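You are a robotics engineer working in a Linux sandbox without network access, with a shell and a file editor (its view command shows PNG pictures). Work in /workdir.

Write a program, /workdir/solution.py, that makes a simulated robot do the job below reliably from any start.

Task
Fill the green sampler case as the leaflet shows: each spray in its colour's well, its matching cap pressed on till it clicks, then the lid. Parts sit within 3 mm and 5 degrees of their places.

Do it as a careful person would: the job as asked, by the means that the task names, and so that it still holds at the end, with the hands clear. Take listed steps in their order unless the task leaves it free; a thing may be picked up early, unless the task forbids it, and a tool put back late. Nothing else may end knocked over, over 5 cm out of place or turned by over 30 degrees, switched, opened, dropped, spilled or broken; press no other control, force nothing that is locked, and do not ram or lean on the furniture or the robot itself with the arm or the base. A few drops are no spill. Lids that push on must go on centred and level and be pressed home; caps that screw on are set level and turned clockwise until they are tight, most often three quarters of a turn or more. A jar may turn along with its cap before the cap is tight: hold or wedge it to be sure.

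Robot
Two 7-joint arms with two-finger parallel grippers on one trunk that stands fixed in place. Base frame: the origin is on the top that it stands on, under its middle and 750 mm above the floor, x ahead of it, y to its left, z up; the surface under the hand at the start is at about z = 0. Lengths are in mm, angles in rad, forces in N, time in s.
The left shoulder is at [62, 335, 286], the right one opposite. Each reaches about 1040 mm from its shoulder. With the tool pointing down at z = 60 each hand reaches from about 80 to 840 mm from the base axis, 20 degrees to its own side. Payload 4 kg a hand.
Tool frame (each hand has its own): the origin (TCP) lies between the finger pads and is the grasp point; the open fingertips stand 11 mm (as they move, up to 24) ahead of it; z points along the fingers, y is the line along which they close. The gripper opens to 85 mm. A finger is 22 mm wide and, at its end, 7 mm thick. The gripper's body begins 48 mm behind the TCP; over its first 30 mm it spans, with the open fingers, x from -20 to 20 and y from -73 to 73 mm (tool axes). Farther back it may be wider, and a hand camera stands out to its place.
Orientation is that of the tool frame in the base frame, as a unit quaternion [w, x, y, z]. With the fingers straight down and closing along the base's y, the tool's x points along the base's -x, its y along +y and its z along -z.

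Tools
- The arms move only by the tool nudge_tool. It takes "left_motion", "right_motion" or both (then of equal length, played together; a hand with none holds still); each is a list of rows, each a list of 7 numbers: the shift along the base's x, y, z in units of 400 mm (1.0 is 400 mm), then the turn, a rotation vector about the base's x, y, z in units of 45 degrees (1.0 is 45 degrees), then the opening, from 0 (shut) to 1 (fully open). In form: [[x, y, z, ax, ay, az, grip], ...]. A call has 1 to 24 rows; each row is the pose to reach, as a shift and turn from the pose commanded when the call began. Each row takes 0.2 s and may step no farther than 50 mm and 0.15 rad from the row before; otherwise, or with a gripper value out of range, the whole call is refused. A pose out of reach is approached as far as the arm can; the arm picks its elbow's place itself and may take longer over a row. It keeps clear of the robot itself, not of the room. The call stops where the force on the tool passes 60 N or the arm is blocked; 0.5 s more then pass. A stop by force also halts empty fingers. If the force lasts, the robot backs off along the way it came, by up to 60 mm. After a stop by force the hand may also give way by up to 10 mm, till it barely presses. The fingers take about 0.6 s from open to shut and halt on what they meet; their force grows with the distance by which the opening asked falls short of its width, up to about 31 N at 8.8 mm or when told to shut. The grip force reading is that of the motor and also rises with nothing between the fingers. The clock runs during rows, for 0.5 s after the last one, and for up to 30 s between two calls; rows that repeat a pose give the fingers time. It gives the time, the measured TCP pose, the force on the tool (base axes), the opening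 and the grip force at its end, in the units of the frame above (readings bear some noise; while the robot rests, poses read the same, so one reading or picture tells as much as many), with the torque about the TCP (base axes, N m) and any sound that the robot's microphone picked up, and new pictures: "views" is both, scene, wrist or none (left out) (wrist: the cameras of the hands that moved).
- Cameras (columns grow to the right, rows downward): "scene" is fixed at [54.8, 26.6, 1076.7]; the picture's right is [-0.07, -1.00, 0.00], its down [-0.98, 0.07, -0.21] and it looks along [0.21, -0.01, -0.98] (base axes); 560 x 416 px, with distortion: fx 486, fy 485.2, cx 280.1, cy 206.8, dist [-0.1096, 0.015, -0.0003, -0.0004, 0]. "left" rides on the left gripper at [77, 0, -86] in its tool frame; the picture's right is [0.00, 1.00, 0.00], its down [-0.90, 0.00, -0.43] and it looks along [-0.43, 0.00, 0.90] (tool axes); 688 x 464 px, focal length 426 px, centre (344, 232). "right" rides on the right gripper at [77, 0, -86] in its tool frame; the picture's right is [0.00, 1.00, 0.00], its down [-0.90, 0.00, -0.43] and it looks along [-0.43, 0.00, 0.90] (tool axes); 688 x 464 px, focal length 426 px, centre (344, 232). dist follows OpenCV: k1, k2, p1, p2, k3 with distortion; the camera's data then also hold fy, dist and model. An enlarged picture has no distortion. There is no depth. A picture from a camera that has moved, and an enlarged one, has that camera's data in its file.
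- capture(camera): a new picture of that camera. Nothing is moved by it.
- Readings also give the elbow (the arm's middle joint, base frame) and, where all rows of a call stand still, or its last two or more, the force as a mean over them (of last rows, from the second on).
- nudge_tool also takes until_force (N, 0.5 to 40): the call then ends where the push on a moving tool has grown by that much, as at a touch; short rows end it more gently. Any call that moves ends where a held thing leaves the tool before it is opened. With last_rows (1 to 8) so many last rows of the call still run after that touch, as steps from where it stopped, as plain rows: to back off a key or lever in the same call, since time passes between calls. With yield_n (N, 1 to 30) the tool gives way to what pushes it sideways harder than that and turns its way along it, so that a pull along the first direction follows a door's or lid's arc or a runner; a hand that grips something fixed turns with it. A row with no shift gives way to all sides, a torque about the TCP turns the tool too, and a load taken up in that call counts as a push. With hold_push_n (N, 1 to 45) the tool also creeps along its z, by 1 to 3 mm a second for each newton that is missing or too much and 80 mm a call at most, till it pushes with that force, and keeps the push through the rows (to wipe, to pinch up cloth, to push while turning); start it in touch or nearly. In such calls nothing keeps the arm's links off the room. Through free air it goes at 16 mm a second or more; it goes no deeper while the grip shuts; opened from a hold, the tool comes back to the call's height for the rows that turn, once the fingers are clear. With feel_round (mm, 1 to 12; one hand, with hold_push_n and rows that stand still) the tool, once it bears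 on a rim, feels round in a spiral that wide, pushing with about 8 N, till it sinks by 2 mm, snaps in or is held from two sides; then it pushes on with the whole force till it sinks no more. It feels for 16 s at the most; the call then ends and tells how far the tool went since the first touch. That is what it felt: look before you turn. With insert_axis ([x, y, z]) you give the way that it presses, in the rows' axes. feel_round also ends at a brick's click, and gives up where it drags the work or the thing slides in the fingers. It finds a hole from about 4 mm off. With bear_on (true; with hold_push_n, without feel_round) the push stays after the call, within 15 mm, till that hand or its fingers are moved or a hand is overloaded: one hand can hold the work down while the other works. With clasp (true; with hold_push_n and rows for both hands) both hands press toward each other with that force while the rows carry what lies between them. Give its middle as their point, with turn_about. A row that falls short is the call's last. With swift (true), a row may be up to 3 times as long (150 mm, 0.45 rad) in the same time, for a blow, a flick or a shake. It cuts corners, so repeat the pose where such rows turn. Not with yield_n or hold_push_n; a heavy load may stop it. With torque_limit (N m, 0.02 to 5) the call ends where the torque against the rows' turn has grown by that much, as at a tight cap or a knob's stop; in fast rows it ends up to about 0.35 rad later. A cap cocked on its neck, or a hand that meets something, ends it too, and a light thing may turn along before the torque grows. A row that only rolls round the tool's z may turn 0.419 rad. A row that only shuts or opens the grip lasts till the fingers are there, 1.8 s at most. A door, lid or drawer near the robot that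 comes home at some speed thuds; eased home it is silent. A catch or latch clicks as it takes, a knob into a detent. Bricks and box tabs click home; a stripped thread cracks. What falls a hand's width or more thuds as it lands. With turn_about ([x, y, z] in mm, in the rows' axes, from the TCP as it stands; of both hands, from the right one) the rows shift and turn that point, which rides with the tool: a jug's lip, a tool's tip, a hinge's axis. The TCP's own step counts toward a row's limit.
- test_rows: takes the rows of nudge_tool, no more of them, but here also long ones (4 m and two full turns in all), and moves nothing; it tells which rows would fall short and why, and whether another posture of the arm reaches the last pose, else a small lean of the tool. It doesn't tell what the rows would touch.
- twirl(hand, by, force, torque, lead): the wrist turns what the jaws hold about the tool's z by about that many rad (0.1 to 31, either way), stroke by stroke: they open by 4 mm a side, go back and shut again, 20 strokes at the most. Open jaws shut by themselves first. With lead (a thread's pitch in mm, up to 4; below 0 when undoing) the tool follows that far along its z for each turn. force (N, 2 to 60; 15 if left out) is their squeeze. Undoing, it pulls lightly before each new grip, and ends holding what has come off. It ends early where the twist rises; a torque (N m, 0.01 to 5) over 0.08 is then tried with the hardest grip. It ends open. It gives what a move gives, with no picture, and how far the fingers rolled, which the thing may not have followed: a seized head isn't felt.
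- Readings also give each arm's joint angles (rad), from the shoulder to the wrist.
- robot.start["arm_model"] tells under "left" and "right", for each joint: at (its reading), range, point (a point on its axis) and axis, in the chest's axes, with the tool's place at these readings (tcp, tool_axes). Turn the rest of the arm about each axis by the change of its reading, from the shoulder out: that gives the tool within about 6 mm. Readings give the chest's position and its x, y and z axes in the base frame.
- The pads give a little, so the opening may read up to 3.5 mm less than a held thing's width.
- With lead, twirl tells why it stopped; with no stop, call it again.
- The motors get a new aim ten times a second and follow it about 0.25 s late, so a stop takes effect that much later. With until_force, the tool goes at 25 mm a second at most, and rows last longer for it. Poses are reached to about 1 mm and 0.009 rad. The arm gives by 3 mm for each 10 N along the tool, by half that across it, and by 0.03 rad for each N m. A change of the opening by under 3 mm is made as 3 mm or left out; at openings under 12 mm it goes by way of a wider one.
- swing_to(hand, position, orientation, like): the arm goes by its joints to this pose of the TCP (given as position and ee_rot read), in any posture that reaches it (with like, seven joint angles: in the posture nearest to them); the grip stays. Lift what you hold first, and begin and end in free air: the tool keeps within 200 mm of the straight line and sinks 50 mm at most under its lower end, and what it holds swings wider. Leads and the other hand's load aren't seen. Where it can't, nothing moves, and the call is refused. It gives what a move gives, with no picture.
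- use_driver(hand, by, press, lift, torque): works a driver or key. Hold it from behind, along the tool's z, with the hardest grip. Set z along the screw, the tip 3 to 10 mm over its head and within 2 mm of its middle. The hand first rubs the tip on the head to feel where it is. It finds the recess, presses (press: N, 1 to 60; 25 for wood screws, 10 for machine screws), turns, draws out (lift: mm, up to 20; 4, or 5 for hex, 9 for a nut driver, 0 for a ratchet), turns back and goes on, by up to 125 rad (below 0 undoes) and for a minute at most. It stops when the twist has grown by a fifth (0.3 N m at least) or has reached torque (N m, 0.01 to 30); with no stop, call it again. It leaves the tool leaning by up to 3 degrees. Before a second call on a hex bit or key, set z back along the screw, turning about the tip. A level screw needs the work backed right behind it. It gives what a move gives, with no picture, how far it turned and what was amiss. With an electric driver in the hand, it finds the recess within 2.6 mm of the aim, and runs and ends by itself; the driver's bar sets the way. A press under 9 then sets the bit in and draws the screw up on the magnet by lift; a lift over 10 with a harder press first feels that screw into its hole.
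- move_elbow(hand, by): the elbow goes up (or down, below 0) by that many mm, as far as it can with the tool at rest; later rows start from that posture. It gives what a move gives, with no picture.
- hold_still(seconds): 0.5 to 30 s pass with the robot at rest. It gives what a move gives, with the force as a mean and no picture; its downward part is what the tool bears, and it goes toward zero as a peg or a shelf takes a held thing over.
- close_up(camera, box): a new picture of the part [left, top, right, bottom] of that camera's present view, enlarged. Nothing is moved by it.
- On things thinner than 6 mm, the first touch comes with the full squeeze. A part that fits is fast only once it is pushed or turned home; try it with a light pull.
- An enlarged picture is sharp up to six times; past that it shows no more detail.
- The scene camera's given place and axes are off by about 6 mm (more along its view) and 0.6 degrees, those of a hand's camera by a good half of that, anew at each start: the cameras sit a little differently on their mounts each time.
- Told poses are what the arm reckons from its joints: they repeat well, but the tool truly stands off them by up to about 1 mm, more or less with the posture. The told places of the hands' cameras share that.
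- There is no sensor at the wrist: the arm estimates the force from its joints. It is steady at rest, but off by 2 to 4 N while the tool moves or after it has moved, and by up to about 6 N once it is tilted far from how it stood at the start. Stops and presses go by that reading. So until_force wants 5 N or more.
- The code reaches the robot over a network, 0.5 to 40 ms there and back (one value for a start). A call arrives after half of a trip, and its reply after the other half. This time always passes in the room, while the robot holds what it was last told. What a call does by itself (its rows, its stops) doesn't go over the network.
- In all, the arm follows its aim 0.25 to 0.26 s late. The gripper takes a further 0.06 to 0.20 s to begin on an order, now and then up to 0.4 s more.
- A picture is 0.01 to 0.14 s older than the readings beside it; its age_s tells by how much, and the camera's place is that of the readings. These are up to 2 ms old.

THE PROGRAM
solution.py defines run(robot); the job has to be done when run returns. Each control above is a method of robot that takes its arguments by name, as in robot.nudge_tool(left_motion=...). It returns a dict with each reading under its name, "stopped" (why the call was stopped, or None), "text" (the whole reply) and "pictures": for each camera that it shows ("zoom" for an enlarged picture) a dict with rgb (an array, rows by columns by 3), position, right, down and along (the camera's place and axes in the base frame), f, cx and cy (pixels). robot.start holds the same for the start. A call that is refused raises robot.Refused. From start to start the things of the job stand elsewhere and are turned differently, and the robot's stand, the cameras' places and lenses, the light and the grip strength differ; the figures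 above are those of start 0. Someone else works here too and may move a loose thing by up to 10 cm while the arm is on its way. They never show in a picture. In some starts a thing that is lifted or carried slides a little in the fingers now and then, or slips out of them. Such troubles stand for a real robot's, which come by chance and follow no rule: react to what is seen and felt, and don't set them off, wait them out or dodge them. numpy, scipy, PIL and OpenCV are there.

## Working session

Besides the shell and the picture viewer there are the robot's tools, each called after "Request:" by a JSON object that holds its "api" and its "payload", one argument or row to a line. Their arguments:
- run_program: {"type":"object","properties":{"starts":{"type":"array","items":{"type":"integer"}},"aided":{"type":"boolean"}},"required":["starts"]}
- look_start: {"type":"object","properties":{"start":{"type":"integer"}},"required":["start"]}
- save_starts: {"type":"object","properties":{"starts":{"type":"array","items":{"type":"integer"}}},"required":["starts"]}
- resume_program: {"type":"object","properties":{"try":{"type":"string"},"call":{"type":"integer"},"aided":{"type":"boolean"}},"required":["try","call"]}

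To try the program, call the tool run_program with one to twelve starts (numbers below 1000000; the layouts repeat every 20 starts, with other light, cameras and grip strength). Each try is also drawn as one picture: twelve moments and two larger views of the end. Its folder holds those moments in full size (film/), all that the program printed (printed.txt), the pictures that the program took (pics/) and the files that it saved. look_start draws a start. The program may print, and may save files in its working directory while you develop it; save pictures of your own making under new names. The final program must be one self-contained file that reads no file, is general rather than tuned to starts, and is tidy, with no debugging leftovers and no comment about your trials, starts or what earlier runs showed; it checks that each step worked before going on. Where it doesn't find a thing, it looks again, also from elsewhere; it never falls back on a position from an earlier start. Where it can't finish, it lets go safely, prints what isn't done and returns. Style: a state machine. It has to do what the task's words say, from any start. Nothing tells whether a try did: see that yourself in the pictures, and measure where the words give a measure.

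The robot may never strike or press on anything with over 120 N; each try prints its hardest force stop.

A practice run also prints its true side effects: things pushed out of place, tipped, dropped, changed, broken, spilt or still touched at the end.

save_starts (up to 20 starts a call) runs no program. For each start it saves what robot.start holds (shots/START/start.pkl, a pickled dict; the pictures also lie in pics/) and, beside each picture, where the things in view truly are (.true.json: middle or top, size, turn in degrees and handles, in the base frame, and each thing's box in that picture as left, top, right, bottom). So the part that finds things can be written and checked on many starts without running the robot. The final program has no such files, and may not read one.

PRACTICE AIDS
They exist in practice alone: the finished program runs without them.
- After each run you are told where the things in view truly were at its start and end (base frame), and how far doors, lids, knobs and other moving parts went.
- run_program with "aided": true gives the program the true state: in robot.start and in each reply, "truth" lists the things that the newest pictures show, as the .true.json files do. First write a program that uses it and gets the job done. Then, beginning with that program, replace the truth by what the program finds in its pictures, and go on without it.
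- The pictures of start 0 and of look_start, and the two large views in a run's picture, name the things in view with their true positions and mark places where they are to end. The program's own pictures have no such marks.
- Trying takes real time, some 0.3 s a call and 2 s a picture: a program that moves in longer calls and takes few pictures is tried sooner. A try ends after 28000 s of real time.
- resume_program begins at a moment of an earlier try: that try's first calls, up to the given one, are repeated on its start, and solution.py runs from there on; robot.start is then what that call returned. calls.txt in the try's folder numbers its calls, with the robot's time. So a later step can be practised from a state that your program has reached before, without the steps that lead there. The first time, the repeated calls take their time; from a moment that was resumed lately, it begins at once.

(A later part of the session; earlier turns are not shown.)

```bash
cd /workdir && cat src/i_job.py
```

```text
# --------------------------------------------------------------------------- the job

State = enum.Enum("State", "SURVEY CHOOSE SEARCH INSPECT PICK SET_DOWN PLACE VERIFY RECOVER FINISH GIVE_UP END")


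class Job:
    """The state machine: each state is the method of its name and returns the next state."""

    STATIONS = ((350, 210, 390, 0, 25), (380, 210, 310), (330, 210, 310, 55, -8))
    PATIENCE = 14  # troubles within one step before the job is given up
    ASIDE = ((0, 0), (0, 0), (0.8, 0), (-0.8, 0), (0, 0.8), (0, -0.8))  # where one try after the other aims

    def __init__(self, robot):
        self.link, self.scene = Link(robot), Scene()
        self.arms = [Arm(self.link, "left"), Arm(self.link, "right")]
        self.planner, scene = Planner(self.scene, self.arms), self.scene
        self.steps = ([InsertStep(scene, scene.insert, scene.case)]
                      + [SprayStep(scene, spray, scene.insert) for spray in scene.sprays]
                      + [CapStep(scene, cap, spray) for cap, spray in zip(scene.caps, scene.sprays)]
                      + [LidStep(scene, scene.lid, scene.insert)])
        self.step, self.arm, self.rest = self.steps[0], self.arms[0], None
        self.troubles = self.misses = 0

    def run(self, state=State.SURVEY):
        while state is not State.END:
            try:
                state = getattr(self, state.name.lower())()
            except Trouble as trouble:
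                print(f"Trouble: {trouble}.")
                self.troubles += 1
                self.planner.doubt = 0.4 * (self.troubles - 1)
                state = State.RECOVER
            if self.troubles > self.PATIENCE and state is not State.END:
                state = State.GIVE_UP

    # ---- what the states share

    def other(self, arm):
        return self.arms[arm is self.arms[0]]

    def world(self, arm):
        """All that an arm keeps clear of on its way."""
        other = self.other(arm)
        solids = self.scene.obstacles() if self.scene.leaflet.seen else FIXTURES + [Solid(shift(620, 0, 135), (340, 700, 270))]
        return solids + [TABLE, LOOSE] + other.model.solids(other.joints)

    def go(self, arm, target, purpose=None):
        """Takes an arm to a pose; if it fails, that pose, or the one it was to lead to, is shunned."""
        try:
            arm.travel(target, self.world(arm))
        except Trouble:
            self.planner.shunned.append((arm, target if purpose is None else purpose))
            raise

    def go_above(self, target):
        self.go(self.arm, self.arm.hover(target, self.scene.ground()), target)

    def park(self, arm):
        if norm(arm.pose[:3, 3] - arm.parking[:3, 3]) > 10:
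            self.go(arm, arm.parking)

    def engage(self, arm):
        """Makes this the working arm, with the other one out of its way."""
        self.park(self.other(arm))
        self.arm = arm

    def sight(self, thing):
        view = self.arm.look(thing.place, thing.size.max() + 25).among(self.scene.screens(thing))
        return view.among([self.arm.held.solid(self.arm.load)]) if self.arm.held else view

    def confirm(self, thing, views, slack=None):
        if not self.scene.see(thing, views, slack=slack):
            self.scene.lose(thing)
            raise Trouble(f"the {thing.name} is not where it was")

    def take_camera(self, *wanted):
        """Takes a camera to a lookout, if one is in reach; an arm that holds something does the looking itself."""
        choice = self.planner.lookout([self.arm] + [self.other(self.arm)] * (not self.arm.held), *wanted)
        if choice:
            self.engage(choice[0])
            self.go(*choice)
        return bool(choice)

    def look_at(self, thing, above, *choices):
        """An enlarged picture that shows all of a thing above some height, from the first choice of offsets that allows it."""
        corners, screens = thing.solid().corners(), self.scene.screens(thing)
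        corners = corners[corners[:, 2] > above]
        for offsets in choices:
            if self.take_camera(thing.place, [offset for offset in offsets
                                              if not any(solid.blocks(corners, thing.place + offset).any() for solid in screens)]):
                return self.sight(thing)
        return None

    def measure_grip(self):
        """Measures the held thing in the fingers; says whether it was seen there."""
        arm, thing = self.arm, self.arm.held
        if not self.step.is_held(arm):
            raise Trouble(f"the {thing.name} is not in the fingers")
        view = arm.look(arm.load[:3, 3], thing.size.max() + 20).among(self.scene.obstacles())
        grip = thing.in_hand(arm.grip, view.from_tool(), arm.gap)
        arm.grip = arm.grip if grip is None else grip
        return grip is not None

    def check_grip(self):
        if not self.measure_grip():
            self.misses += 2
            raise Trouble(f"the {self.arm.held.name} sits badly in the fingers")

    def let_go(self):
        arm, thing = self.arm, self.arm.held
        opening = arm.width + RELEASE
        thing.frame, thing.seen, arm.held = arm.load, True, None
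        arm.set_opening(opening)
        arm.lift_clear(self.scene.ground())

    # ---- the states

    def survey(self):
        """Calibrates both cameras and finds the board, the leaflet and all parts that are in sight."""
        scene, order = self.scene, sorted(self.arms, key=lambda arm: arm.side * arm.pose[1, 3])
        shots = {arm: [(arm.snap(), arm.pose)] for arm in order}
        for arm in order:
            arm.opening = OPEN
            arm.line(raised(arm.aim, 350), settle=0)
        for place, arm in itertools.product(self.STATIONS, order):
            self.go(arm, moved(station(arm, *place), self.planner.dice.uniform(-8, 8, 3) * min(self.troubles, 4)))
            shots[arm].append((arm.snap(), arm.pose))
        for arm in order:
            arm.calibrate(shots[arm])
        views = {arm: [arm.view(picture) for picture, _ in shots[arm][1:]] for arm in order}
        overviews, everything = [views[arm][0] for arm in order], sum(views.values(), [])
        for fixed in (scene.board, scene.leaflet):
            frame, _ = fixed.find(overviews, None)
            if frame is None:
                raise Trouble(f"the {fixed.name} is not to be seen")
            scene.move(fixed, frame)
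        for arm in order:
            arm.mount = sharpen_mount(views[arm], scene.board)
        scene.board.frame = scene.board.refine(scene.board.frame, everything)[0]
        for thing in scene.parts:
            scene.seek(thing, everything)
        return State.CHOOSE

    def choose(self):
        """Decides what the first step that is not done needs next."""
        if not self.step.done and self.step.base.seen and self.step.is_home():
            self.step.conclude()
        step = next((step for step in self.steps if not step.done), None)
        if step is None:
            return State.FINISH
        if step is not self.step:
            self.step, self.troubles, self.planner.doubt, self.planner.shunned = step, 0, 0.0, []
        if not step.base.seen or not (step.thing.seen or self.arm.held):
            return State.SEARCH
        if self.arm.held:
            return State.PLACE if self.rest is None and self.misses < 4 else State.SET_DOWN
        return State.PICK if step.thing.oriented else State.INSPECT

    def search(self):
        """Looks for the missing base or thing: from here, over its last place, then all over the table."""
        thing = self.step.thing if self.step.base.seen else self.scene.anchor(self.step.base)
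        last = thing.place * (1, 1, 0)
        far = sorted(grid((170, 420), (-480, -240, 0, 240, 480), (0,)), key=lambda point: norm(point - last))
        views = []
        for point in [None, last, last + 120 * Y, last - 120 * Y] + far:
            if point is None or self.take_camera(point, [330 * Z] + cone(330, 20)):
                view = self.arm.look()
                views.append(view.without([self.arm.held.solid(self.arm.load)]) if self.arm.held else view)
                if self.scene.seek(thing, views[-3:]):
                    return State.CHOOSE
        self.troubles += self.PATIENCE // 3
        raise Trouble(f"the {thing.name} is not to be found")

    def inspect(self):
        """Looks at one end of a cap to learn which is the open one."""
        cap = self.step.thing
        choices = [cone(distance, slant, 12) for distance, slant in ((210, 17), (300, 30))]
        if cap.lies():
            choices = [[offset for offset in cone(distance, slant, 36) if abs(unit(offset * (1, 1, 0)) @ cap.frame[:3, 2]) > least]
                       for distance, slant, least in ((210, 45, 0.99), (210, 35, 0.8), (300, 40, 0.6), (400, 30, 0.6))]
        view = self.look_at(cap, 0, *choices)
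        if view is None:
            raise Trouble(f"the {cap.name} can't be looked at")
        self.confirm(cap, [view])
        cap.orient(view)
        if not cap.oriented:
            raise Trouble(f"the open end of the {cap.name} is in doubt")
        return State.CHOOSE

    def pick(self):
        step, thing = self.step, self.step.thing
        _, arm, thing.frame, hold, self.rest = self.planner.plan(step, self.arm)
        self.engage(arm)
        arm.opening, self.misses = thing.width(hold) + step.spare, 0
        self.go_above(thing.frame @ hold)
        self.confirm(thing, [self.sight(thing)])
        arm.line(raised(thing.frame @ hold, arm.aim[2, 3]))
        if arm.feel(moved(thing.frame @ hold, 2 * Z), 8):
            self.scene.lose(thing)
            self.planner.shunned.append((arm, thing.frame @ hold))
            raise Trouble(f"the hand met something on its way to the {thing.name}")
        view = self.sight(thing)
        if view.reaches(thing.place[None]).all():
            self.confirm(thing, [view])
        arm.steer(thing.frame @ hold)
        arm.set_opening(step.closed)
        grip = inv(arm.pose) @ thing.frame
        arm.held, arm.grip, thing.seen = thing, pose(inv(hold)[:3, :3], grip[:3, 3] * (1, 0, 1)), False
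        arm.lift_clear(self.scene.ground())
        self.check_grip()
        return State.CHOOSE

    def set_down(self):
        """Lays the held thing on a free place, to take it anew."""
        arm, planned = self.arm, self.rest is not None
        rest, self.rest, self.misses = self.rest if planned else self.planner.rest(self.step, arm), None, 4
        self.troubles += 1
        self.go_above(rest @ inv(arm.grip))
        if planned:
            self.check_grip()
        arm.feel(moved(rest, 8 * Z) @ inv(arm.grip), 8) or arm.feel(rest @ inv(arm.grip), 6, 1.5)
        self.let_go()
        self.step.thing.frame = rest
        self.step.thing.oriented = planned or type(self.step.thing).oriented
        self.confirm(self.step.thing, [self.sight(self.step.thing)])
        return State.CHOOSE

    def place(self):
        """Measures the base and the grip, and seats the held thing."""
        step, arm = self.step, self.arm
        goal, cost = self.planner.goal(step, arm, inv(arm.grip))
        if not np.isfinite(cost):
            return State.SET_DOWN
        views = []
        for viewpoint in self.planner.viewpoints(step, arm, goal):
            self.go(arm, viewpoint, goal @ inv(arm.grip))
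            views.append(self.sight(step.base))
        self.confirm(step.base, views, step.base_slack)
        goal = step.goal_like(goal)
        goal = level(goal[:3, 3], heading(goal)) @ shift(*self.ASIDE[step.tries % len(self.ASIDE)])
        self.go_above(goal @ inv(arm.grip))
        self.misses += 1
        if arm.feel(moved(goal, (step.entry + 10) * Z) @ inv(arm.grip), 8):
            raise Trouble(f"the {step.thing.name} met something on its way down")
        self.check_grip()
        step.tries += 1
        if not step.seat(arm, goal):
            raise Trouble(f"the {step.thing.name} did not go home")
        if not step.clicked:
            self.measure_grip()
            if arm.load[2, 3] - goal[2, 3] > 3.5:
                raise Trouble(f"the {step.thing.name} stuck on its way home")
        self.let_go()
        return State.VERIFY

    def verify(self):
        """Looks whether the thing that was let go over its base is home."""
        step, thing = self.step, self.step.thing
        thing.seen, view = False, self.sight(thing)
        for slant in (25, 45, None):
            if view and self.scene.see(thing, [view], step.guesses(), SEATED) and step.is_home():
                return State.CHOOSE
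            view = slant and self.look_at(thing, thing.place[2], cone(150 + thing.size.max(), slant, 12))
        raise Trouble(f"the {thing.name} is not in its place")

    def recover(self):
        """Takes stock after a trouble and gets the hand into free air."""
        arm, step = self.arm, self.step
        for each in self.arms:
            each.aim = each.pose
        if not self.scene.leaflet.seen:
            return State.SURVEY
        dropped = arm.held and not step.is_held(arm)
        if dropped:
            step.thing.frame, arm.held = arm.load, None
        if not arm.held:
            arm.set_opening(max(arm.opening, step.thing.size[1] + RELEASE))
        arm.lift_clear(self.scene.ground())
        if arm.held and self.misses < 4:
            self.check_grip()
        if dropped and norm((step.thing.place - step.goals()[0][:3, 3])[:2]) < 12:
            step.thing.frame = moved(step.thing.frame, (step.goals()[0][2, 3] - step.thing.place[2]) * Z)
            return State.VERIFY
        return State.CHOOSE

    def finish(self):
        self.park(self.arm)
        print("The sampler case is filled and closed.")
        return State.END

    def give_up(self):
        """Sets down what is held, gets the hand clear and says what is left to do."""
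        arm = self.arm
        arm.aim = arm.pose
        if arm.held:
            with contextlib.suppress(Trouble):
                arm.lift_clear(self.scene.ground())
                self.set_down()
        with contextlib.suppress(Trouble):
            if arm.held:
                arm.lower(arm.load[2, 3], 8, 5)
                self.let_go()
            arm.lift_clear(self.scene.ground())
            self.park(arm)
        print("Not in place: " + (", ".join(step.thing.name for step in self.steps if not step.done) or "nothing") + ".")
        return State.END


def run(robot):
    Job(robot).run()
```

```bash
cd /workdir && cat src/g_steps.py src/h_plan.py src/f_scene.py
```

```text
# --------------------------------------------------------------------------- the steps

RELEASE = 6.0  # how much wider than a thing the fingers open to let it go
SEATED = (3, 3, 3, 3, 3, 3)  # how far a thing may be off when it is looked for on its base


def from_above(z, gap):
    """The tool's pose in a standing thing's frame, with the fingertips at that height."""
    return shift(0, 0, z + fingertip(gap)) @ DOWN


def slanted(thing, lean, camera_up, end):
    """The tool's pose in the frame of a round thing, leaning from its z toward its x.

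    The pads reach down its z as far as the given end, and stop short of the far side.
    """
    frame = turn(Y, lean) @ DOWN @ turn(Z, 180 if camera_up else 0)
    corners = apply(frame, grid((-11, 11), (0,), (fingertip(thing.size[0]),)))
    return shift(1.3 - thing.size[0] / 2 - corners[:, 0].min(), 0, end - corners[:, 2].min()) @ frame


def endwise(thing, lean, aside, height):
    """The tool's pose for taking a round thing by its ends, with the fingertips that far short of its axis."""
    return turn(Z, lean) @ turn(Y, 90) @ shift(0, aside, height + fingertip(thing.size[2])) @ DOWN @ turn(Z, 90)


def either_way(holds):
    """The holds on a round thing, and the same with its ends swapped."""
    return [(flip @ hold, cost) for hold, cost in holds for flip in (np.eye(4), turn(X, 180))]


class Step:
    """Takes one thing to its place on a base.

    A hold is the tool's pose in the thing's frame; each comes with a cost.
    """

    spare = 14.0            # how much wider than the thing the fingers open to take it
    closed = 0.0            # the opening that is asked while it is held
    viewpoints = ((0, 0, 0), (0, 0, 30))  # from where the base can be looked at: along the tool's x and y, and up
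    looks = 1               # how many of them are used
    entry = 0.0             # how far above its goal the thing first meets the base
    base_slack, clicked = None, False

    def __init__(self, scene, thing, base):
        self.scene, self.thing, self.base, self.done, self.tries = scene, thing, base, False, 0

    def handling_holds(self):
        """Holds that serve to set the thing down so that it can be taken to its place."""
        return self.holds()

    def clearing_holds(self):
        """Holds that serve to get the thing out of a tight spot."""
        return [(hold @ shift(z=-3) @ turn(Y, lean), abs(lean) / 30) for hold, _ in self.holds() for lean in (15, -15, 30, -30)]

    def is_held(self, arm):
        return max(self.closed + 1.5, 10) < arm.gap < arm.width + 3

    def lead(self, arm, goal, pivot, stages, force):
        """Leads the thing through stages (shift from the goal, pitch and roll about a pivot).

        Says whether it got through them all without meeting anything.
        """
        way = [goal @ shift(x, y, z) @ shift(*pivot) @ turn(Y, pitch) @ turn(X, roll) @ inv(shift(*pivot)) @ inv(arm.grip)
               for x, y, z, pitch, roll in stages]
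        return not arm.follow(through([arm.aim] + way, stride=1.5, degrees=1.5), 1, free=False, until_force=force)["stopped"]

    def aim(self, arm, goal):
        """Brings the thing's lower end exactly over its place."""
        target = moved(goal, (self.entry + 3.5) * Z) @ inv(arm.grip)
        arm.steer(target, apply(arm.grip, -self.thing.size[2] / 2 * Z))

    def guesses(self):
        """Where the thing may be after it was let go over its base."""
        return [self.thing.frame, self.goal_like(self.thing.frame)]

    def goal_like(self, frame):
        return min(self.goals(), key=lambda goal: angle(goal[:3, 0], frame[:3, 0]))

    def is_home(self):
        off = self.thing.place - self.goals()[0][:3, 3]
        return self.thing.seen and angle(self.thing.frame[:3, 2], Z) < 4.5 and abs(off[2]) < 2.2 and norm(off[:2]) < 12

    def conclude(self):
        self.done = True
        self.scene.packed.append(self.thing)


class InsertStep(Step):
    """The foam is squeezed narrow; one end dips into the case and pushes it into line."""

    spare, closed, entry = 28.0, 24.0, 29.0
    viewpoints = ((30, 85, 35), (30, -85, 35), (30, 65, 70), (30, -65, 70))

    def holds(self):
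        return [(spin @ from_above(9.5, 43), 0.0) for spin in spins(180)]

    def goals(self):
        return [self.base.frame @ shift(z=10) @ spin for spin in spins(180)]

    def seat(self, arm, goal):
        stages = ((-3, 0, 33, 3.5, 0), (-3, 0, 23.5, 3.5, 0), (1.5, 0, 23.5, 3.5, 0), (3, 0, 23.5, 0, 0), (3, 0, 20, 0, 0))
        return self.lead(arm, goal, (85.4, 0, -23), stages, 8) and arm.lower(28, 9, 2.5)

    def conclude(self):
        """From now on the case is found by the insert, which hides it."""
        super().conclude()
        self.base.frame = level(self.thing.place - 10 * Z, heading(self.thing.frame))


class SprayStep(Step):
    entry = 26.0

    def holds(self):
        return [(from_above(-4, 16), 0.0)] + [(slanted(self.thing, lean, camera_up, -4), lean / 30 + 0.8 * (not camera_up))
                                              for lean in (15, 30, 45) for camera_up in (True, False)]

    def handling_holds(self):
        return [(slanted(self.thing, 90, camera_up, -15), 0.0) for camera_up in (True, False)] + self.holds()

    def clearing_holds(self):
        return either_way((slanted(self.thing, lean, camera_up, end), abs(end + 13) / 20)
                          for lean in (0, 20, 50, 70, 90) for camera_up in (True, False) for end in (-28, -13, 0))

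    def goals(self):
        return [self.base.seat(self.thing.mark) @ spin for spin in spins()]

    def seat(self, arm, goal):
        self.aim(arm, goal)
        arm.lower(12, 7, 1.5)
        return arm.load[2, 3] - goal[2, 3] < self.entry - 5.5 and arm.lower(self.entry, 7, 2.5)


class CapStep(Step):
    """The cap goes over the head tilted, slides down one side of it onto the collar, and is pressed till it clicks."""

    entry, looks, base_slack = 18.0, 2, SEATED
    viewpoints = ((0, 55, 25), (0, -55, 25), (0, 25, 45), (0, -25, 45), (0, 0, 10), (0, 0, 60))

    def holds(self):
        return ([(slanted(self.thing, lean, True, -14.5), cost) for lean, cost in ((42, 0.0), (35, 0.1), (52, 0.3))]
                + [(slanted(self.thing, lean, True, -9.5), 1.0) for lean in (25, 35)])

    def handling_holds(self):
        return either_way([(slanted(self.thing, 90, camera_up, -11), 0.0) for camera_up in (True, False)]
                          + [(slanted(self.thing, lean, True, -9.5), 1.0) for lean in (58, 50)])

    def clearing_holds(self):
        across = [(slanted(self.thing, lean, camera_up, end), abs(end + 12) / 10) for lean in (0, 25, 50, 70, 90)
                  for camera_up in (True, False) for end in (-14.5, -9.5, -4.5, -0.5)]
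        by_ends = [(endwise(self.thing, lean, aside, height), 1.2 + height / 12 + abs(aside) / 10)
                   for lean in (0, 20, -20, 40, -40) for aside in (0, 5, -5) for height in (-5, -1, 2)]
        return either_way(across + by_ends)

    def goals(self):
        return [level(self.base.crown()[:3, 3], heading(self.scene.insert.frame)) @ spin for spin in spins(10)]

    def seat(self, arm, goal):
        pivot, clicks = (0, 0, -11), arm.link.clicks
        self.aim(arm, goal @ shift(*pivot) @ turn(Y, -10) @ inv(shift(*pivot)))
        self.lead(arm, goal, pivot, ((0, 0, 15, -10, 0), (-2.5, 0, 12, -10, 0), (-2.5, 0, 6, -10, 0), (0, 0, 5, 0, 0), (0, 0, 1.5, 0, 0)), 7)
        if arm.load[2, 3] - goal[2, 3] < 4.2:
            for force in (20, 28, 36):
                if arm.link.clicks == clicks:
                    arm.lower(0.7 * force + 4, force, 1.5)
                    arm.follow([arm.pose], free=False)
        self.clicked = arm.link.clicks > clicks
        return self.clicked

    def guesses(self):
        return [moved(self.base.crown(), height * Z) for height in (0, 4, 9)]

    def is_home(self):
        return super().is_home() and self.clicked


class LidStep(Step):
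    """The lid is held lightly, so that it keeps its width; one corner dips first and draws the case into line."""

    spare, closed, entry, looks = 28.0, 46.0, 17.0, 2
    viewpoints = ((25, 100, 0), (25, -100, 0), (25, 80, 40), (25, -80, 40))

    def holds(self):
        return [(spin @ from_above(11, 50), 0.0) for spin in spins(180)]

    def goals(self):
        return [self.base.frame @ shift(z=41) @ spin for spin in spins(180)]

    def seat(self, arm, goal):
        stages = ((2.5, 2.5, 20, 3, -10), (2.5, 2.5, 11.5, 3, -10), (-1, 2.5, 11.5, 3, -10), (-2.5, 2.5, 11.5, 0, -10),
                  (-2.5, -1.5, 11.5, 0, -10), (-3, -4, 11.5, 0, 0), (-3.5, -4.5, 9, 0, 0), (-3, -4, 5, 0, 0))
        return self.lead(arm, goal, (86, 22, -35), stages, 8) and arm.lower(12, 8, 1.5)


# --------------------------------------------------------------------------- choosing arms and poses

Plan = collections.namedtuple("Plan", "cost arm aspect hold rest")  # rest: where the thing is set down first, if at all


class Planner:
    """Chooses among the arms, holds and poses. With doubt, other choices than the best get their turn."""

    AWKWARD = 4.5  # the cost from which a detour is preferred

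    def __init__(self, scene, arms):
        self.scene, self.arms = scene, arms
        self.idle = {arm: other.model.solids(other.model.posture(other.parking)[0], 15) for arm, other in zip(arms, arms[::-1])}
        self.doubt, self.dice = 0.0, np.random.default_rng(0)
        self.shunned = []  # arms and tool poses that have led to trouble

    def rate(self, arm, frames, gap, obstacles, closed=None):
        """How awkward and tight each pose is, with the way down to it (inf if it can't be taken)."""
        frames, shut = np.reshape(frames, (-1, 4, 4)), hand_balls(closed or gap)
        balls, obstacles = np.vstack([hand_balls(gap), shut]), obstacles + self.idle[arm]
        shut[:, 3] += 8 * (shut[:, 3] > 5)
        balls[:, 3] += 4 * (balls[:, 3] >= 10)
        floors = [TABLE, Solid(self.scene.board.frame, self.scene.board.size + (6, 6, 0))]
        room = np.where(clearance(np.vstack([balls, shut]), frames, floors) > -0.8, np.inf, 0)
        for z in (0, 8, 20, 40, 70):
            left = room > 1.5
            room[left] = np.minimum(room[left], clearance(balls, shift(z=z) @ frames[left], obstacles))
        costs = np.full(len(frames), np.inf)
        for i in np.flatnonzero(room > 1.5):
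            joints, cost = arm.model.posture(frames[i])
            if (np.isfinite(cost) and arm.model.trace(joints, between(frames[i], moved(frames[i], 110 * Z)))
                    and clearance(arm.model.link_balls(joints), np.eye(4), obstacles + [TABLE])[0] > 15):
                failures = sum(other is arm and norm(difference(frame, frames[i]) * (1, 1, 1, 60, 60, 60)) < 25 for other, frame in self.shunned)
                costs[i] = cost + 3 / room[i] + self.AWKWARD * failures
        return costs + np.maximum(-arm.side * frames[:, 1, 3], 0) / 400 + self.doubt * self.dice.random(len(frames))

    def taking(self, step, arm, frames, hold):
        width = step.thing.width(np.reshape(hold, (-1, 4, 4))[0])
        return self.rate(arm, frames @ hold, width + step.spare, self.scene.obstacles(step.thing), width)

    def goal(self, step, arm, hold):
        """The best of a step's goals for this hold, and its cost."""
        goals, width = step.goals(), step.thing.width(hold)
        costs = self.rate(arm, np.array(goals) @ hold, width + RELEASE / 3, self.scene.obstacles(step.thing, step.base), width)
        return goals[np.argmin(costs)], costs.min()

    def takes(self, step, options):
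        """For options (arm, hold, cost), the plans that can take the thing where it lies."""
        aspects, plans = np.array(step.thing.aspects()), []
        for (arm, _), alike in itertools.groupby(options, lambda option: (option[0], step.thing.width(option[1]))):
            _, holds, extras = zip(*alike)
            costs = self.taking(step, arm, aspects, np.array(holds)[:, None]).reshape(len(holds), -1)
            plans += [Plan(extra + row.min(), arm, aspects[np.argmin(row)], hold, None) for hold, extra, row in zip(holds, extras, costs)]
        return sorted((plan for plan in plans if np.isfinite(plan.cost)), key=lambda plan: plan.cost)

    def plan(self, step, working):
        """How to take a step's thing: straight to its place, else to a rest from which it can go there, else into the open."""
        def options(holds):
            return [(arm, hold, cost + 0.3 * (arm is not working)) for arm in self.arms for hold, cost in holds]

        placing = [(arm, hold, cost + self.goal(step, arm, hold)[1]) for arm, hold, cost in options(step.holds())]
        placing = [option for option in placing if np.isfinite(option[2])]
        if not placing:
            raise Trouble(f"no hand reaches the place of the {step.thing.name}")
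        direct = self.takes(step, placing)
        if direct and direct[0].cost < min(option[2] for option in placing) + self.AWKWARD:
            return direct[0]
        batches = self.scene.rests(step.thing, step.base.place)
        for holds, dearest, stranded in ((step.handling_holds, self.AWKWARD, np.inf), (step.clearing_holds, np.inf, 9.0)):
            plans = [plan for plan in self.takes(step, options(holds())) if plan.cost < dearest]
            for rests, plan in itertools.product(batches, plans[:8]):
                costs = self.taking(step, plan.arm, rests, plan.hold)
                rests, costs = rests[np.isfinite(costs)], costs[np.isfinite(costs)]
                costs += np.minimum(np.min([cost + self.taking(step, arm, rests, hold) for arm, hold, cost in placing], 0), stranded)
                if np.isfinite(costs).any():
                    return plan._replace(rest=rests[np.argmin(costs)])
        if not direct:
            raise Trouble(f"no hand can take the {step.thing.name}")
        return direct[0]

    def rest(self, step, arm):
        """A free place where the arm can set down what it holds, as it holds it; at worst a little above one."""
        for height, rests in itertools.product((0, 4, 8, 14), self.scene.rests(step.thing, arm.load[:3, 3])):
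            rests = shift(z=height) @ rests
            costs = self.taking(step, arm, rests, inv(arm.grip))
            if np.isfinite(costs).any():
                return rests[np.argmin(costs)]
        raise Trouble(f"there is no place to set the {step.thing.name} down")

    def viewpoints(self, step, arm, goal):
        """Poses from which the arm that holds a step's thing can look at the base."""
        ground = self.scene.ground()
        hover = arm.hover(goal @ inv(arm.grip), ground)
        frames = np.array([arm.hover(moved(hover @ shift(x, y), up * Z), ground) for x, y, up in step.viewpoints])
        free = np.isfinite(self.rate(arm, frames, arm.gap, self.scene.obstacles()))
        free &= clearance(arm.balls(), frames, self.scene.obstacles()) > 10
        return list(frames[free][:step.looks]) or [hover]

    def lookout(self, arms, point, offsets):
        """An arm and a pose whose camera looks at a point from one of the offsets; the first arm is preferred."""
        aims = np.reshape([along(point + offset, -offset) @ spin for offset in offsets for spin in spins(30)], (-1, 4, 4))
        options = []
        for arm in arms:
            frames = aims @ inv(arm.mount)
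            costs = self.rate(arm, frames, OPEN, self.scene.obstacles() + [LOOSE]) + 0.3 * (arm is not arms[0])
            costs += [angle(frame[:3, 2], -Z) / 40 + norm(difference(arm.pose, frame)[3:]) / 4 for frame in frames]
            options += [(cost, arm, frame) for cost, frame in zip(costs, frames) if np.isfinite(cost)]
        return min(options, key=lambda option: option[0])[1:] if options else None


# --------------------------------------------------------------------------- the scene

LOOSE = Solid(shift(400, 0, 41), (800, 1400, 82))  # where a loose thing may stand unseen


class Scene:
    """All things and where they were last seen."""

    def __init__(self):
        self.board, self.leaflet, self.lid, self.case, self.insert = Board(), Leaflet(), Lid(), Case(), Insert()
        self.sprays, self.caps = [Spray(mark) for mark in range(5)], [Cap(mark) for mark in range(5)]
        self.parts = [self.lid, self.case, self.insert] + self.sprays + self.caps
        self.packed = [self.case]  # the case and what it holds, which move as one

    def group(self, thing):
        return self.packed if thing in self.packed else [thing]

    def anchor(self, thing):
        """The part by which a thing's group is found."""
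        return self.group(thing)[:2][-1]

    def known(self, *but):
        return [thing for thing in [self.leaflet] + self.parts if thing.seen and thing not in but]

    def obstacles(self, *but):
        return FIXTURES + self.board.solids()[1:] + [solid for thing in self.known(*but) for solid in thing.solids()]

    def screens(self, thing):
        """What may hide a thing."""
        return [solid for solid in self.obstacles(thing) if solid.distance(thing.place) > 0]

    def ground(self):
        """What a hand has to be above to move freely."""
        return [LOOSE] + [solid for thing in self.known(self.leaflet) for solid in thing.solids()]

    def lose(self, thing):
        for member in self.group(thing):
            member.seen = False

    def move(self, thing, frame):
        """Notes a new pose; the anchor takes its group along."""
        members = self.group(thing) if thing is self.anchor(thing) else [thing]
        change = (level(frame[:3, 3], heading(frame)) if len(members) > 1 else frame) @ inv(thing.frame)
        for member in members:
            member.frame, member.seen = change @ member.frame, True

    def see(self, thing, views, guesses=None, slack=None):
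        """Measures a thing near where it was, or near the guesses; says whether it is there."""
        frame, share, merit = max((thing.refine(guess, views, slack) for guess in guesses or [thing.frame]), key=lambda found: found[2])
        there = merit > thing.enough or share > 0.7
        if there:
            self.move(thing, frame)
        return there

    def seek(self, thing, views):
        """Looks for a thing anywhere in the views; says whether it was found."""
        alike = [other.solid() for other in self.known(thing) if not other.round or other.mark == thing.mark]
        frame, _ = thing.find([view.steep().without(alike) for view in views], self.board)
        if frame is not None:
            self.move(thing, frame)
            thing.oriented = type(thing).oriented
        return frame is not None

    def rests(self, thing, near):
        """Batches of poses at free and even places where a thing may be set down, the handiest first."""
        frames = arranged(grid(range(200, 441, 40), range(-360, 401, 40), (0,)), thing.attitudes())
        outline = Solid(np.eye(4), thing.size + 24).corners()
        floors = self.board.floor(outline @ frames[:, :3, :3].transpose(0, 2, 1) + frames[:, None, :3, 3])
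        frames[:, 2, 3] += floors[:, 0]
        room = clearance(thing.solid(np.eye(4)).balls(), frames, self.obstacles(thing))
        cost = np.where((np.ptp(floors, axis=1) == 0) & (room > 25), norm(frames[:, :3, 3] - near, axis=1) - 4 * room, np.inf)
        frames = frames[np.argsort(cost)[:np.isfinite(cost).sum()]]
        return [frames[i:i + 120] for i in range(0, len(frames), 120)]
```

```bash
cd /workdir && cat src/a_base.py src/e_arm.py
```

```text
"""Fills the sampler case: insert, five sprays, five caps, lid.

Lengths are in mm. A pose is a 4 x 4 matrix. The hand cameras are calibrated on
their own fingers; every part is measured by fitting its edges to the pictures.
"""
import collections
import contextlib
import copy
import enum
import functools
import itertools

import cv2
import numpy as np
from scipy.spatial.transform import Rotation

# --------------------------------------------------------------------------- geometry

X, Y, Z = np.eye(3)
inv = np.linalg.inv
norm = np.linalg.norm


def unit(v):
    return v / np.maximum(norm(v, axis=-1, keepdims=True), 1e-9)


def pose(rotation=np.eye(3), position=(0, 0, 0)):
    result = np.eye(4)
    result[:3, :3], result[:3, 3] = rotation, position
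    return result


def shift(x=0.0, y=0.0, z=0.0):
    return pose(position=(x, y, z))


def turn(axis, degrees):
    return pose(Rotation.from_rotvec(np.radians(degrees) * np.asarray(axis, float)).as_matrix())


def twist(six):
    return pose(Rotation.from_rotvec(six[3:]).as_matrix(), six[:3])


def apply(frame, points):
    return np.asarray(points, float) @ frame[:3, :3].T + frame[:3, 3]


def rotvec(rotation):
    return Rotation.from_matrix(rotation).as_rotvec()


def untwist(frame):
    return np.r_[frame[:3, 3], rotvec(frame[:3, :3])]


def nudged(frame, six):
    """A frame shifted along and turned about its parent's axes, the turn being about its own origin."""
    return pose(Rotation.from_rotvec(six[3:]).as_matrix() @ frame[:3, :3], frame[:3, 3] + six[:3])


def difference(start, end):
    """The nudge that leads from one frame to another."""
    return np.r_[end[:3, 3] - start[:3, 3], rotvec(end[:3, :3] @ start[:3, :3].T)]


def adjoint(frame):
    """Turns a twist given in a frame into the same twist in its parent."""
    rotation = frame[:3, :3]
    return np.block([[rotation, np.cross(frame[:3, 3], rotation.T).T], [np.zeros((3, 3)), rotation]])


def moved(frame, by):
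    return shift(*by) @ frame


def heading(frame):
    """The direction of a frame's x axis about the vertical, in degrees."""
    return np.degrees(np.arctan2(frame[1, 0], frame[0, 0]))


def level(position, yaw):
    return shift(*position) @ turn(Z, yaw)


def along(position, axis, hint=Z):
    """A frame with its z along the axis and its x as near to the hint as can be."""
    z = unit(np.asarray(axis, float))
    if abs(z @ hint) > 0.99:
        hint = X if abs(z[0]) < 0.7 else Y
    y = unit(np.cross(z, hint))
    return pose(np.c_[np.cross(y, z), y, z], position)


def angle(a, b):
    return np.degrees(np.arccos(np.clip(unit(a) @ unit(b), -1, 1)))


def spins(step=15):
    return [turn(Z, yaw) for yaw in range(0, 360, step)]


def grid(*ranges):
    return np.array(list(itertools.product(*ranges)), float)


# --------------------------------------------------------------------------- the arms


class Trouble(Exception):
    """A step did not go as planned; the job takes stock and tries again."""


class Kinematics:
    """A shoulder-elbow-wrist model of one arm, for choosing postures and checking ways."""

    def __init__(self, model, chest, outward):
        points = np.array(model["point"] + [model["tcp"]], float)
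        axes, tool = unit(np.array(model["axis"], float)), np.array(model["tool_axes"], float).T
        for i, at in enumerate(model["at"]):
            back = Rotation.from_rotvec(-at * axes[i]).as_matrix()
            points[i + 1:] = (points[i + 1:] - points[i]) @ back.T + points[i]
            axes[i + 1:], tool = axes[i + 1:] @ back.T, back @ tool
        self.shoulder = points[1] + chest
        self.lengths = np.diff(points[[1, 3, 5, 7], 2])
        self.signs, self.tool = np.sign(axes.sum(1)), tool
        self.limits = np.array(model["range"], float)
        self.swivels = np.radians(outward * np.arange(-40, 70.1, 2.0))
        self.liked = np.radians(outward * 15)

    def forward(self, joints):
        """The elbow, the wrist and the tool's pose."""
        frame, places = shift(*self.shoulder), []
        for i, value in enumerate(np.degrees(joints * self.signs)):
            frame = frame @ turn(Y if i % 2 else Z, value)
            if i in (2, 4, 6):
                frame = frame @ shift(z=self.lengths[i // 2 - 1])
                places.append(frame[:3, 3])
        return places[0], places[1], frame @ pose(self.tool)

    @staticmethod
    def euler(m):
        first, last = np.arctan2(m[:, 1, 2], m[:, 0, 2]), np.arctan2(m[:, 2, 1], -m[:, 2, 0])
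        bend = np.arccos(np.clip(m[:, 2, 2], -1, 1))
        return np.c_[first, bend, last], np.c_[first - np.copysign(np.pi, first), -bend, last - np.copysign(np.pi, last)]

    def solutions(self, target):
        """Joint angles for a pose over all elbow places, and how awkward each is."""
        upper, fore, hand = self.lengths
        reach = target[:3, 3] - hand * target[:3, 2] - self.shoulder
        span = norm(reach)
        bend = (span ** 2 - upper ** 2 - fore ** 2) / (2 * upper * fore)
        if abs(bend) >= 1:
            return np.full((1, 7), 9.0), np.array([np.inf])
        way = reach / span
        up = unit(Z - way * way[2])
        out = (span ** 2 + upper ** 2 - fore ** 2) / (2 * span)
        elbows = out * way + np.sqrt(upper ** 2 - out ** 2) * (
            np.outer(np.cos(self.swivels), up) + np.outer(np.sin(self.swivels), np.cross(up, way)))
        z_upper, z_fore = elbows / upper, (reach - elbows) / fore
        hinge = unit(np.cross(z_upper, z_fore))
        upper_axes, fore_axes = (np.stack([np.cross(hinge, z), hinge, z], 2) for z in (z_upper, z_fore))
        wrist_axes = fore_axes.transpose(0, 2, 1) @ target[:3, :3] @ self.tool.T
        joints = np.vstack([np.c_[a, np.full(len(a), np.arccos(bend)), b]
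                            for a in self.euler(upper_axes) for b in self.euler(wrist_axes)]) * self.signs
        return joints, self.awkward(joints) + np.tile(np.abs(self.swivels - self.liked), 4)

    def spare(self, joints):
        """How far each joint is from the end of the range that is used."""
        room = np.minimum(joints - self.limits[:, 0], self.limits[:, 1] - joints)
        return room - (0.25, 0.25, 0.25, 0.08, 0.25, 0.15, 0.25)

    def awkward(self, joints):
        spare = self.spare(joints)
        cost = 4 * np.maximum(0.25 - spare, 0).sum(-1) + 3 * np.maximum(0.4 - np.abs(joints[..., 5]), 0)
        return np.where(spare.min(-1) > 0, cost, np.inf)

    def posture(self, target, near=None):
        """The most comfortable joint angles for a pose, and their cost (inf if there are none)."""
        joints, cost = self.solutions(target)
        cost = cost + 0.5 * (joints[:, 1] < 0) + 0.5 * (joints[:, 5] < 0)
        if near is not None:
            cost = cost + 0.15 * np.abs(joints - near).max(1)
        best = np.argmin(cost)
        return joints[best], cost[best]

    def trace(self, joints, frames):
        """The postures that the arm passes when it follows these poses, or None if it can't."""
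        passed, least = [], np.minimum(self.spare(joints), 0) - 0.03
        for frame in frames:
            options, _ = self.solutions(frame)
            best = np.argmin(norm(options - joints, axis=1))
            if np.any(self.spare(options[best]) < least) or np.abs(options[best] - joints).max() > 0.5:
                return None
            joints = options[best]
            passed.append(joints)
        return passed

    def solids(self, joints, margin=0.0):
        """The arm in a posture, for the other one to keep clear of."""
        elbow, wrist, tool = self.forward(joints)
        links = [(self.shoulder, elbow, 104), (elbow, wrist, 104), (wrist, tool[:3, 3], 190)]
        return [Solid(along((a + b) / 2, b - a), np.add((d, d, norm(b - a) + 80), 2 * margin), True) for a, b, d in links]

    def link_balls(self, joints):
        elbow, wrist, _ = self.forward(joints)
        points = np.vstack([np.linspace(self.shoulder, elbow, 8)[3:], np.linspace(elbow, wrist, 7)[1:]])
        return np.c_[points, np.full(len(points), 52.0)]


def between(start, end, stride=40.0, degrees=7.0):
    """Poses in even steps after the start, up to the end."""
    way, spin = end[:3, 3] - start[:3, 3], rotvec(end[:3, :3] @ start[:3, :3].T)
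    count = max(1, int(np.ceil(max(norm(way) / stride, np.degrees(norm(spin)) / degrees))))
    return [pose(Rotation.from_rotvec(spin * s).as_matrix() @ start[:3, :3], start[:3, 3] + way * s)
            for s in np.arange(1, count + 1) / count]


def through(waypoints, **pace):
    return [frame for a, b in zip(waypoints, waypoints[1:]) for frame in between(a, b, **pace)]


def raised(frame, z):
    return moved(frame, Z * max(0.0, z - frame[2, 3]))


def station(arm, x, y, z, yaw=0, pitch=0):
    """A pose to look down from, given for the left arm and mirrored for the right one."""
    return level((x, y * arm.side, z), 180 + yaw * arm.side) @ turn(Y, pitch) @ DOWN


class Link:
    """The robot, its latest readings and the number of clicks that it has heard."""

    def __init__(self, robot):
        self.robot, self.readings, self.clicks = robot, dict(robot.start), 0

    def call(self, control, **arguments):
        try:
            reply = getattr(self.robot, control)(**arguments)
        except self.robot.Refused as refusal:
            raise Trouble(f"{control} was refused: {refusal}") from None
        self.readings.update(reply)
        self.clicks += any(sound in str(reply.get("heard")) for sound in ("snap", "click"))
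        return reply


class Arm:
    """One arm: its moves, its fingers and its camera."""

    def __init__(self, link, name):
        self.link, self.name = link, name
        self.side = 1 if name == "left" else -1
        start = link.robot.start
        self.model = Kinematics(start["arm_model"][name], np.array(start["chest position"]), self.side)
        self.aim, self.opening = self.pose, OPEN
        self.mount = self.told_mount = NOMINAL_MOUNT
        self.parking = station(self, 330, 470, 330)
        self.held = self.grip = None  # the thing in the fingers, and its pose in the tool frame

    def reading(self, key):
        return np.array(self.link.readings[f"{self.name}_{key}"], float)

    @property
    def pose(self):
        return pose(Rotation.from_quat(np.roll(self.reading("ee_rot"), -1)).as_matrix(), self.reading("position"))

    @property
    def joints(self):
        return self.reading("joint angles")

    @property
    def gap(self):
        return float(self.reading("finger_gap"))

    @property
    def load(self):
        """The pose of the held thing."""
        return self.pose @ self.grip

    @property
    def width(self):
        """The size of the held thing between the fingers."""
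        return self.held.width(inv(self.grip))

    # ---- moves

    def follow(self, frames, settle=0, free=True, **options):
        """Plays poses as rows. After a free move the aim is drawn toward what the arm reads."""
        frames = list(frames) + [frames[-1]] * settle
        while frames:
            batch, frames = frames[:24], frames[24:]
            rows = [[*((f[:3, 3] - self.aim[:3, 3]) / 400), *(rotvec(f[:3, :3] @ self.aim[:3, :3].T) / (np.pi / 4)),
                     self.opening / OPEN] for f in batch]
            reply = self.link.call("nudge_tool", **{self.name + "_motion": np.array(rows).tolist()}, **options)
            self.aim = batch[-1]
            off = inv(self.aim) @ self.pose
            short = free and (norm(off[:3, 3]) > 4 or norm(rotvec(off[:3, :3])) > 0.04)
            if reply["stopped"] or short:
                self.aim = self.pose
                if free:
                    raise Trouble(f"the {self.name} arm stopped short ({reply['stopped'] or 'out of reach'})")
                return reply
        if free and settle:
            self.aim = self.aim @ twist(0.3 * untwist(off))
        return reply

    def line(self, target, stride=40.0, settle=2, **options):
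        return self.follow(between(self.aim, target, stride), settle, **options)

    def steer(self, target, point=(0, 0, 0)):
        """Brings a point of the tool frame as near to its place in a close pose as the arm can.

        The arm takes its aim in steps of 1 mm and 0.01 rad; a slight lean makes up for the rest.
        """
        for _ in range(3):
            self.aim = now = self.pose
            turns = 0.01 * (np.round(difference(now, target)[3:] / 0.01) + grid(range(-2, 3), range(-2, 3), (0,)))
            misses = apply(target, point) - now[:3, 3] - Rotation.from_rotvec(turns).apply(now[:3, :3] @ point)
            steps = np.c_[np.round(misses), turns]
            cost = norm((misses - steps[:, :3])[:, :2], axis=1) + 10 * norm(turns - difference(now, target)[3:], axis=1)
            best = steps[np.argmin(cost + 0.08 * steps.any(1))]
            if not best.any():
                break
            self.line(nudged(now, best), stride=10, settle=1)
        self.aim = self.pose

    def feel(self, target, force, stride=5.0):
        """Goes straight to a pose and says whether it met something on the way."""
        return bool(self.line(target, stride, settle=1, free=False, until_force=force)["stopped"])

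    def lower(self, depth, force, stride=2.0):
        return self.feel(moved(self.aim, -depth * Z), force, stride)

    def rise(self, height, stride=15.0):
        """Goes straight up, also out of a touch."""
        reply = self.line(moved(self.aim, height * Z), stride, free=False)
        self.aim = self.pose
        if reply["stopped"]:
            raise Trouble(f"the {self.name} arm could not rise ({reply['stopped']})")

    def lift_clear(self, solids):
        self.rise(self.hover(self.aim, solids)[2, 3] - self.aim[2, 3])

    def set_opening(self, opening, rows=1):
        self.opening = float(np.clip(opening, 0, OPEN))
        return self.follow([self.aim] * rows, free=False)

    def swing(self, joints, halvings=2):
        """Goes by the joints to a posture; if that is refused, in shorter legs. Says whether it got there."""
        target = self.model.forward(joints)[2]
        try:
            reply = self.link.call("swing_to", hand=self.name, position=target[:3, 3].tolist(), like=joints.tolist(),
                                   orientation=np.roll(Rotation.from_matrix(target[:3, :3]).as_quat(), 1).tolist())
        except Trouble:
            return halvings > 0 and all(self.swing(end, halvings - 1) for end in ((self.joints + joints) / 2, joints))
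        self.aim = target
        if reply["stopped"] or norm(self.pose[:3, 3] - target[:3, 3]) > 4:
            self.aim = self.pose
            raise Trouble(f"the {self.name} arm's swing stopped short ({reply['stopped']})")
        return True

    def balls(self):
        load = [self.held.solid(self.grip).balls()] if self.held else []
        return np.vstack([hand_balls(self.gap)] + load)

    def hover(self, target, solids):
        """The lowest pose straight above the target that is well clear of the solids."""
        frames = arranged(np.arange(0, 300, 4.0)[:, None] * Z, [target])
        tight = np.flatnonzero(clearance(self.balls(), frames, solids) < 15)
        return frames[min(tight[-1] + 1, len(frames) - 1) if len(tight) else 0]

    def keeps_clear(self, frames, postures, solids, margin):
        """Whether a way keeps the margin; near its ends, as much as the ends do."""
        gaps = clearance(self.balls(), frames, solids)
        places = np.array(frames)[:, :3, 3]
        needed = np.full(len(frames), float(margin))
        for end in (0, -1):
            needed = np.minimum(needed, gaps[end] - 1 + 0.2 * norm(places - places[end], axis=1))
        links = np.array([self.model.link_balls(joints) for joints in postures[::2]])
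        rooms = np.array([(solid.distance(links[..., :3]) - links[..., 3]).min(1) for solid in solids])
        return np.all(gaps >= needed) and np.all(rooms > np.minimum(rooms[:, :1] - 8, 5))

    def straight_way(self, waypoints, solids, joints):
        """The posture at the end of a way by rows, or None if it is not free."""
        postures = self.model.trace(joints, through(waypoints, stride=25, degrees=6))
        fine = [waypoints[0]] + through(waypoints, stride=12, degrees=4)
        return postures[-1] if postures and self.keeps_clear(fine, postures, solids, 14) else None

    def travel(self, target, solids):
        """Takes the tool to a pose: by rows over the lowest free way, else by its joints."""
        options, costs = self.model.solutions(target)
        if not np.isfinite(costs.min()):
            raise Trouble(f"a pose is out of the {self.name} arm's reach")
        for refusals in range(4):
            for height in (0, 130, 180, 240, 320):
                for way in self.routes(self.aim, raised(self.aim, height), raised(target, height), target):
                    end = self.straight_way(way, solids, self.joints)
                    if end is not None and costs[np.argmin(norm(options - end, axis=1))] < costs.min() + 0.6 + refusals:
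                        return self.follow(through(way), settle=3)
            for a, postures, b in itertools.islice(self.detours(target, solids), 3 * refusals, 3 * refusals + 1):
                self.line(a, settle=0)
                if all(self.swing(joints) for joints in postures):
                    return self.follow(through([self.aim, b, target]), settle=3)
        raise Trouble(f"the {self.name} arm finds no free way")

    def detours(self, target, solids):
        """Ways by the joints: a pose in free air to begin at, the postures to pass, and one to end at."""
        exits = self.lifts(self.aim, self.joints, solids)
        entries = self.lifts(target, self.model.posture(target, self.joints)[0], solids)
        hubs = [self.model.posture(station(self, 380, 250, z, yaw))[0] for z in (330, 480) for yaw in (0, 100, -100)]
        for via in [[]] + [[hub] for hub in hubs]:
            for (a, at_a), (b, at_b) in sorted(itertools.product(exits, entries), key=lambda ends: ends[0][0][2, 3] + ends[1][0][2, 3]):
                legs = [self.swings(p, q, solids) for p, q in zip([at_a] + via, via + [at_b])]
                if all(legs):
                    yield a, sum(legs, []), b

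    @staticmethod
    def routes(start, a, b, target):
        """The way over a and b that turns the short way round, then the one that rolls the long way."""
        yield [start, a, b, target]
        spin = rotvec(b[:3, :3] @ a[:3, :3].T)
        if abs(spin[2]) > 1.5:
            middle = pose(Rotation.from_rotvec(spin / 2).as_matrix() @ a[:3, :3], (a[:3, 3] + b[:3, 3]) / 2)
            yield [start, a, middle @ turn(Z, 180), b, target]

    def lifts(self, frame, joints, solids):
        """Poses in free air that rows reach from this one, with their postures."""
        middle = unit((380, 250 * self.side, 330) - frame[:3, 3])
        for shifts in ([0 * Z, 40 * Z, 100 * Z, 180 * Z, 100 * middle, 200 * middle], cone(70, 60, 8) + cone(130, 60, 8)):
            ends = arranged(shifts, [frame])
            reached = [(end, self.straight_way([frame, end], solids, joints)) for end in ends[clearance(self.balls(), ends, solids) > 40]]
            reached = [(end, posture) for end, posture in reached if posture is not None]
            if reached:
                break
        return reached[:6]

    def swings(self, start, end, solids):
        """The postures at which to stop on a way by the joints; none if that way is not free."""
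        postures = np.linspace(start, end, 3 + int(np.abs(end - start).max() / 0.06))
        frames = np.array([self.model.forward(joints)[2] for joints in postures])
        if clearance(self.balls(), frames, solids).min() < 35 or not self.keeps_clear(frames, postures, solids, 0):
            return []
        places = frames[:, :3, 3]
        chord = np.linspace(places[0], places[-1], len(places))
        if norm(places - chord, axis=1).max() < 120 and places[:, 2].min() > chord[:, 2].min() - 30:
            return [end]
        halves = [self.swings(start, (start + end) / 2, solids), self.swings((start + end) / 2, end, solids)]
        return halves[0] + halves[1] if all(halves) else []

    # ---- the camera

    def calibrate(self, shots):
        """Learns the camera's place from (picture, tool pose) pairs taken with open fingers."""
        told = np.array([inv(tool) @ told_camera(picture) for picture, tool in shots])
        self.told_mount = pose(Rotation.from_matrix(told[:, :3, :3]).mean().as_matrix(), told[:, :3, 3].mean(0))
        mount = camera_mount([View(picture, self.told_mount, self.told_mount) for picture, _ in shots])
        if mount is None:
            raise Trouble(f"the {self.name} camera could not be calibrated")
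        self.mount = mount

    def snap(self):
        return self.link.call("capture", camera=self.name)["pictures"][self.name]

    def view(self, picture):
        view = View(picture, self.told_mount, self.mount)
        in_tool = view.from_tool()
        for hull in hand_hulls(self.gap):
            view.hidden |= in_tool.outline(hull)
        view.hidden = cv2.dilate(view.hidden, np.ones((3, 3), np.uint8), iterations=int(1 + view.f / 426))
        return view

    def look(self, at=None, span=None):
        """A picture; with a point and a span (mm), an enlarged one of that much around the point."""
        box = None
        if at is not None:
            camera = self.pose @ self.mount
            local = apply(inv(camera), at)
            whole = self.link.robot.start["pictures"][self.name]
            size = np.array(whole["rgb"].shape[1::-1], float)
            half = size / 2 * max(whole["f"] * span / max(local[2], 1) / size[1], 1 / 6)
            if local[2] > 30 and half[1] < size[1] / 2:
                middle = np.clip(whole["f"] * local[:2] / local[2] + size / 2, half, size - half)
                box = np.r_[middle - half, middle + half].tolist()
        return self.view(self.link.call("close_up", camera=self.name, box=box)["pictures"]["zoom"] if box else self.snap())
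```

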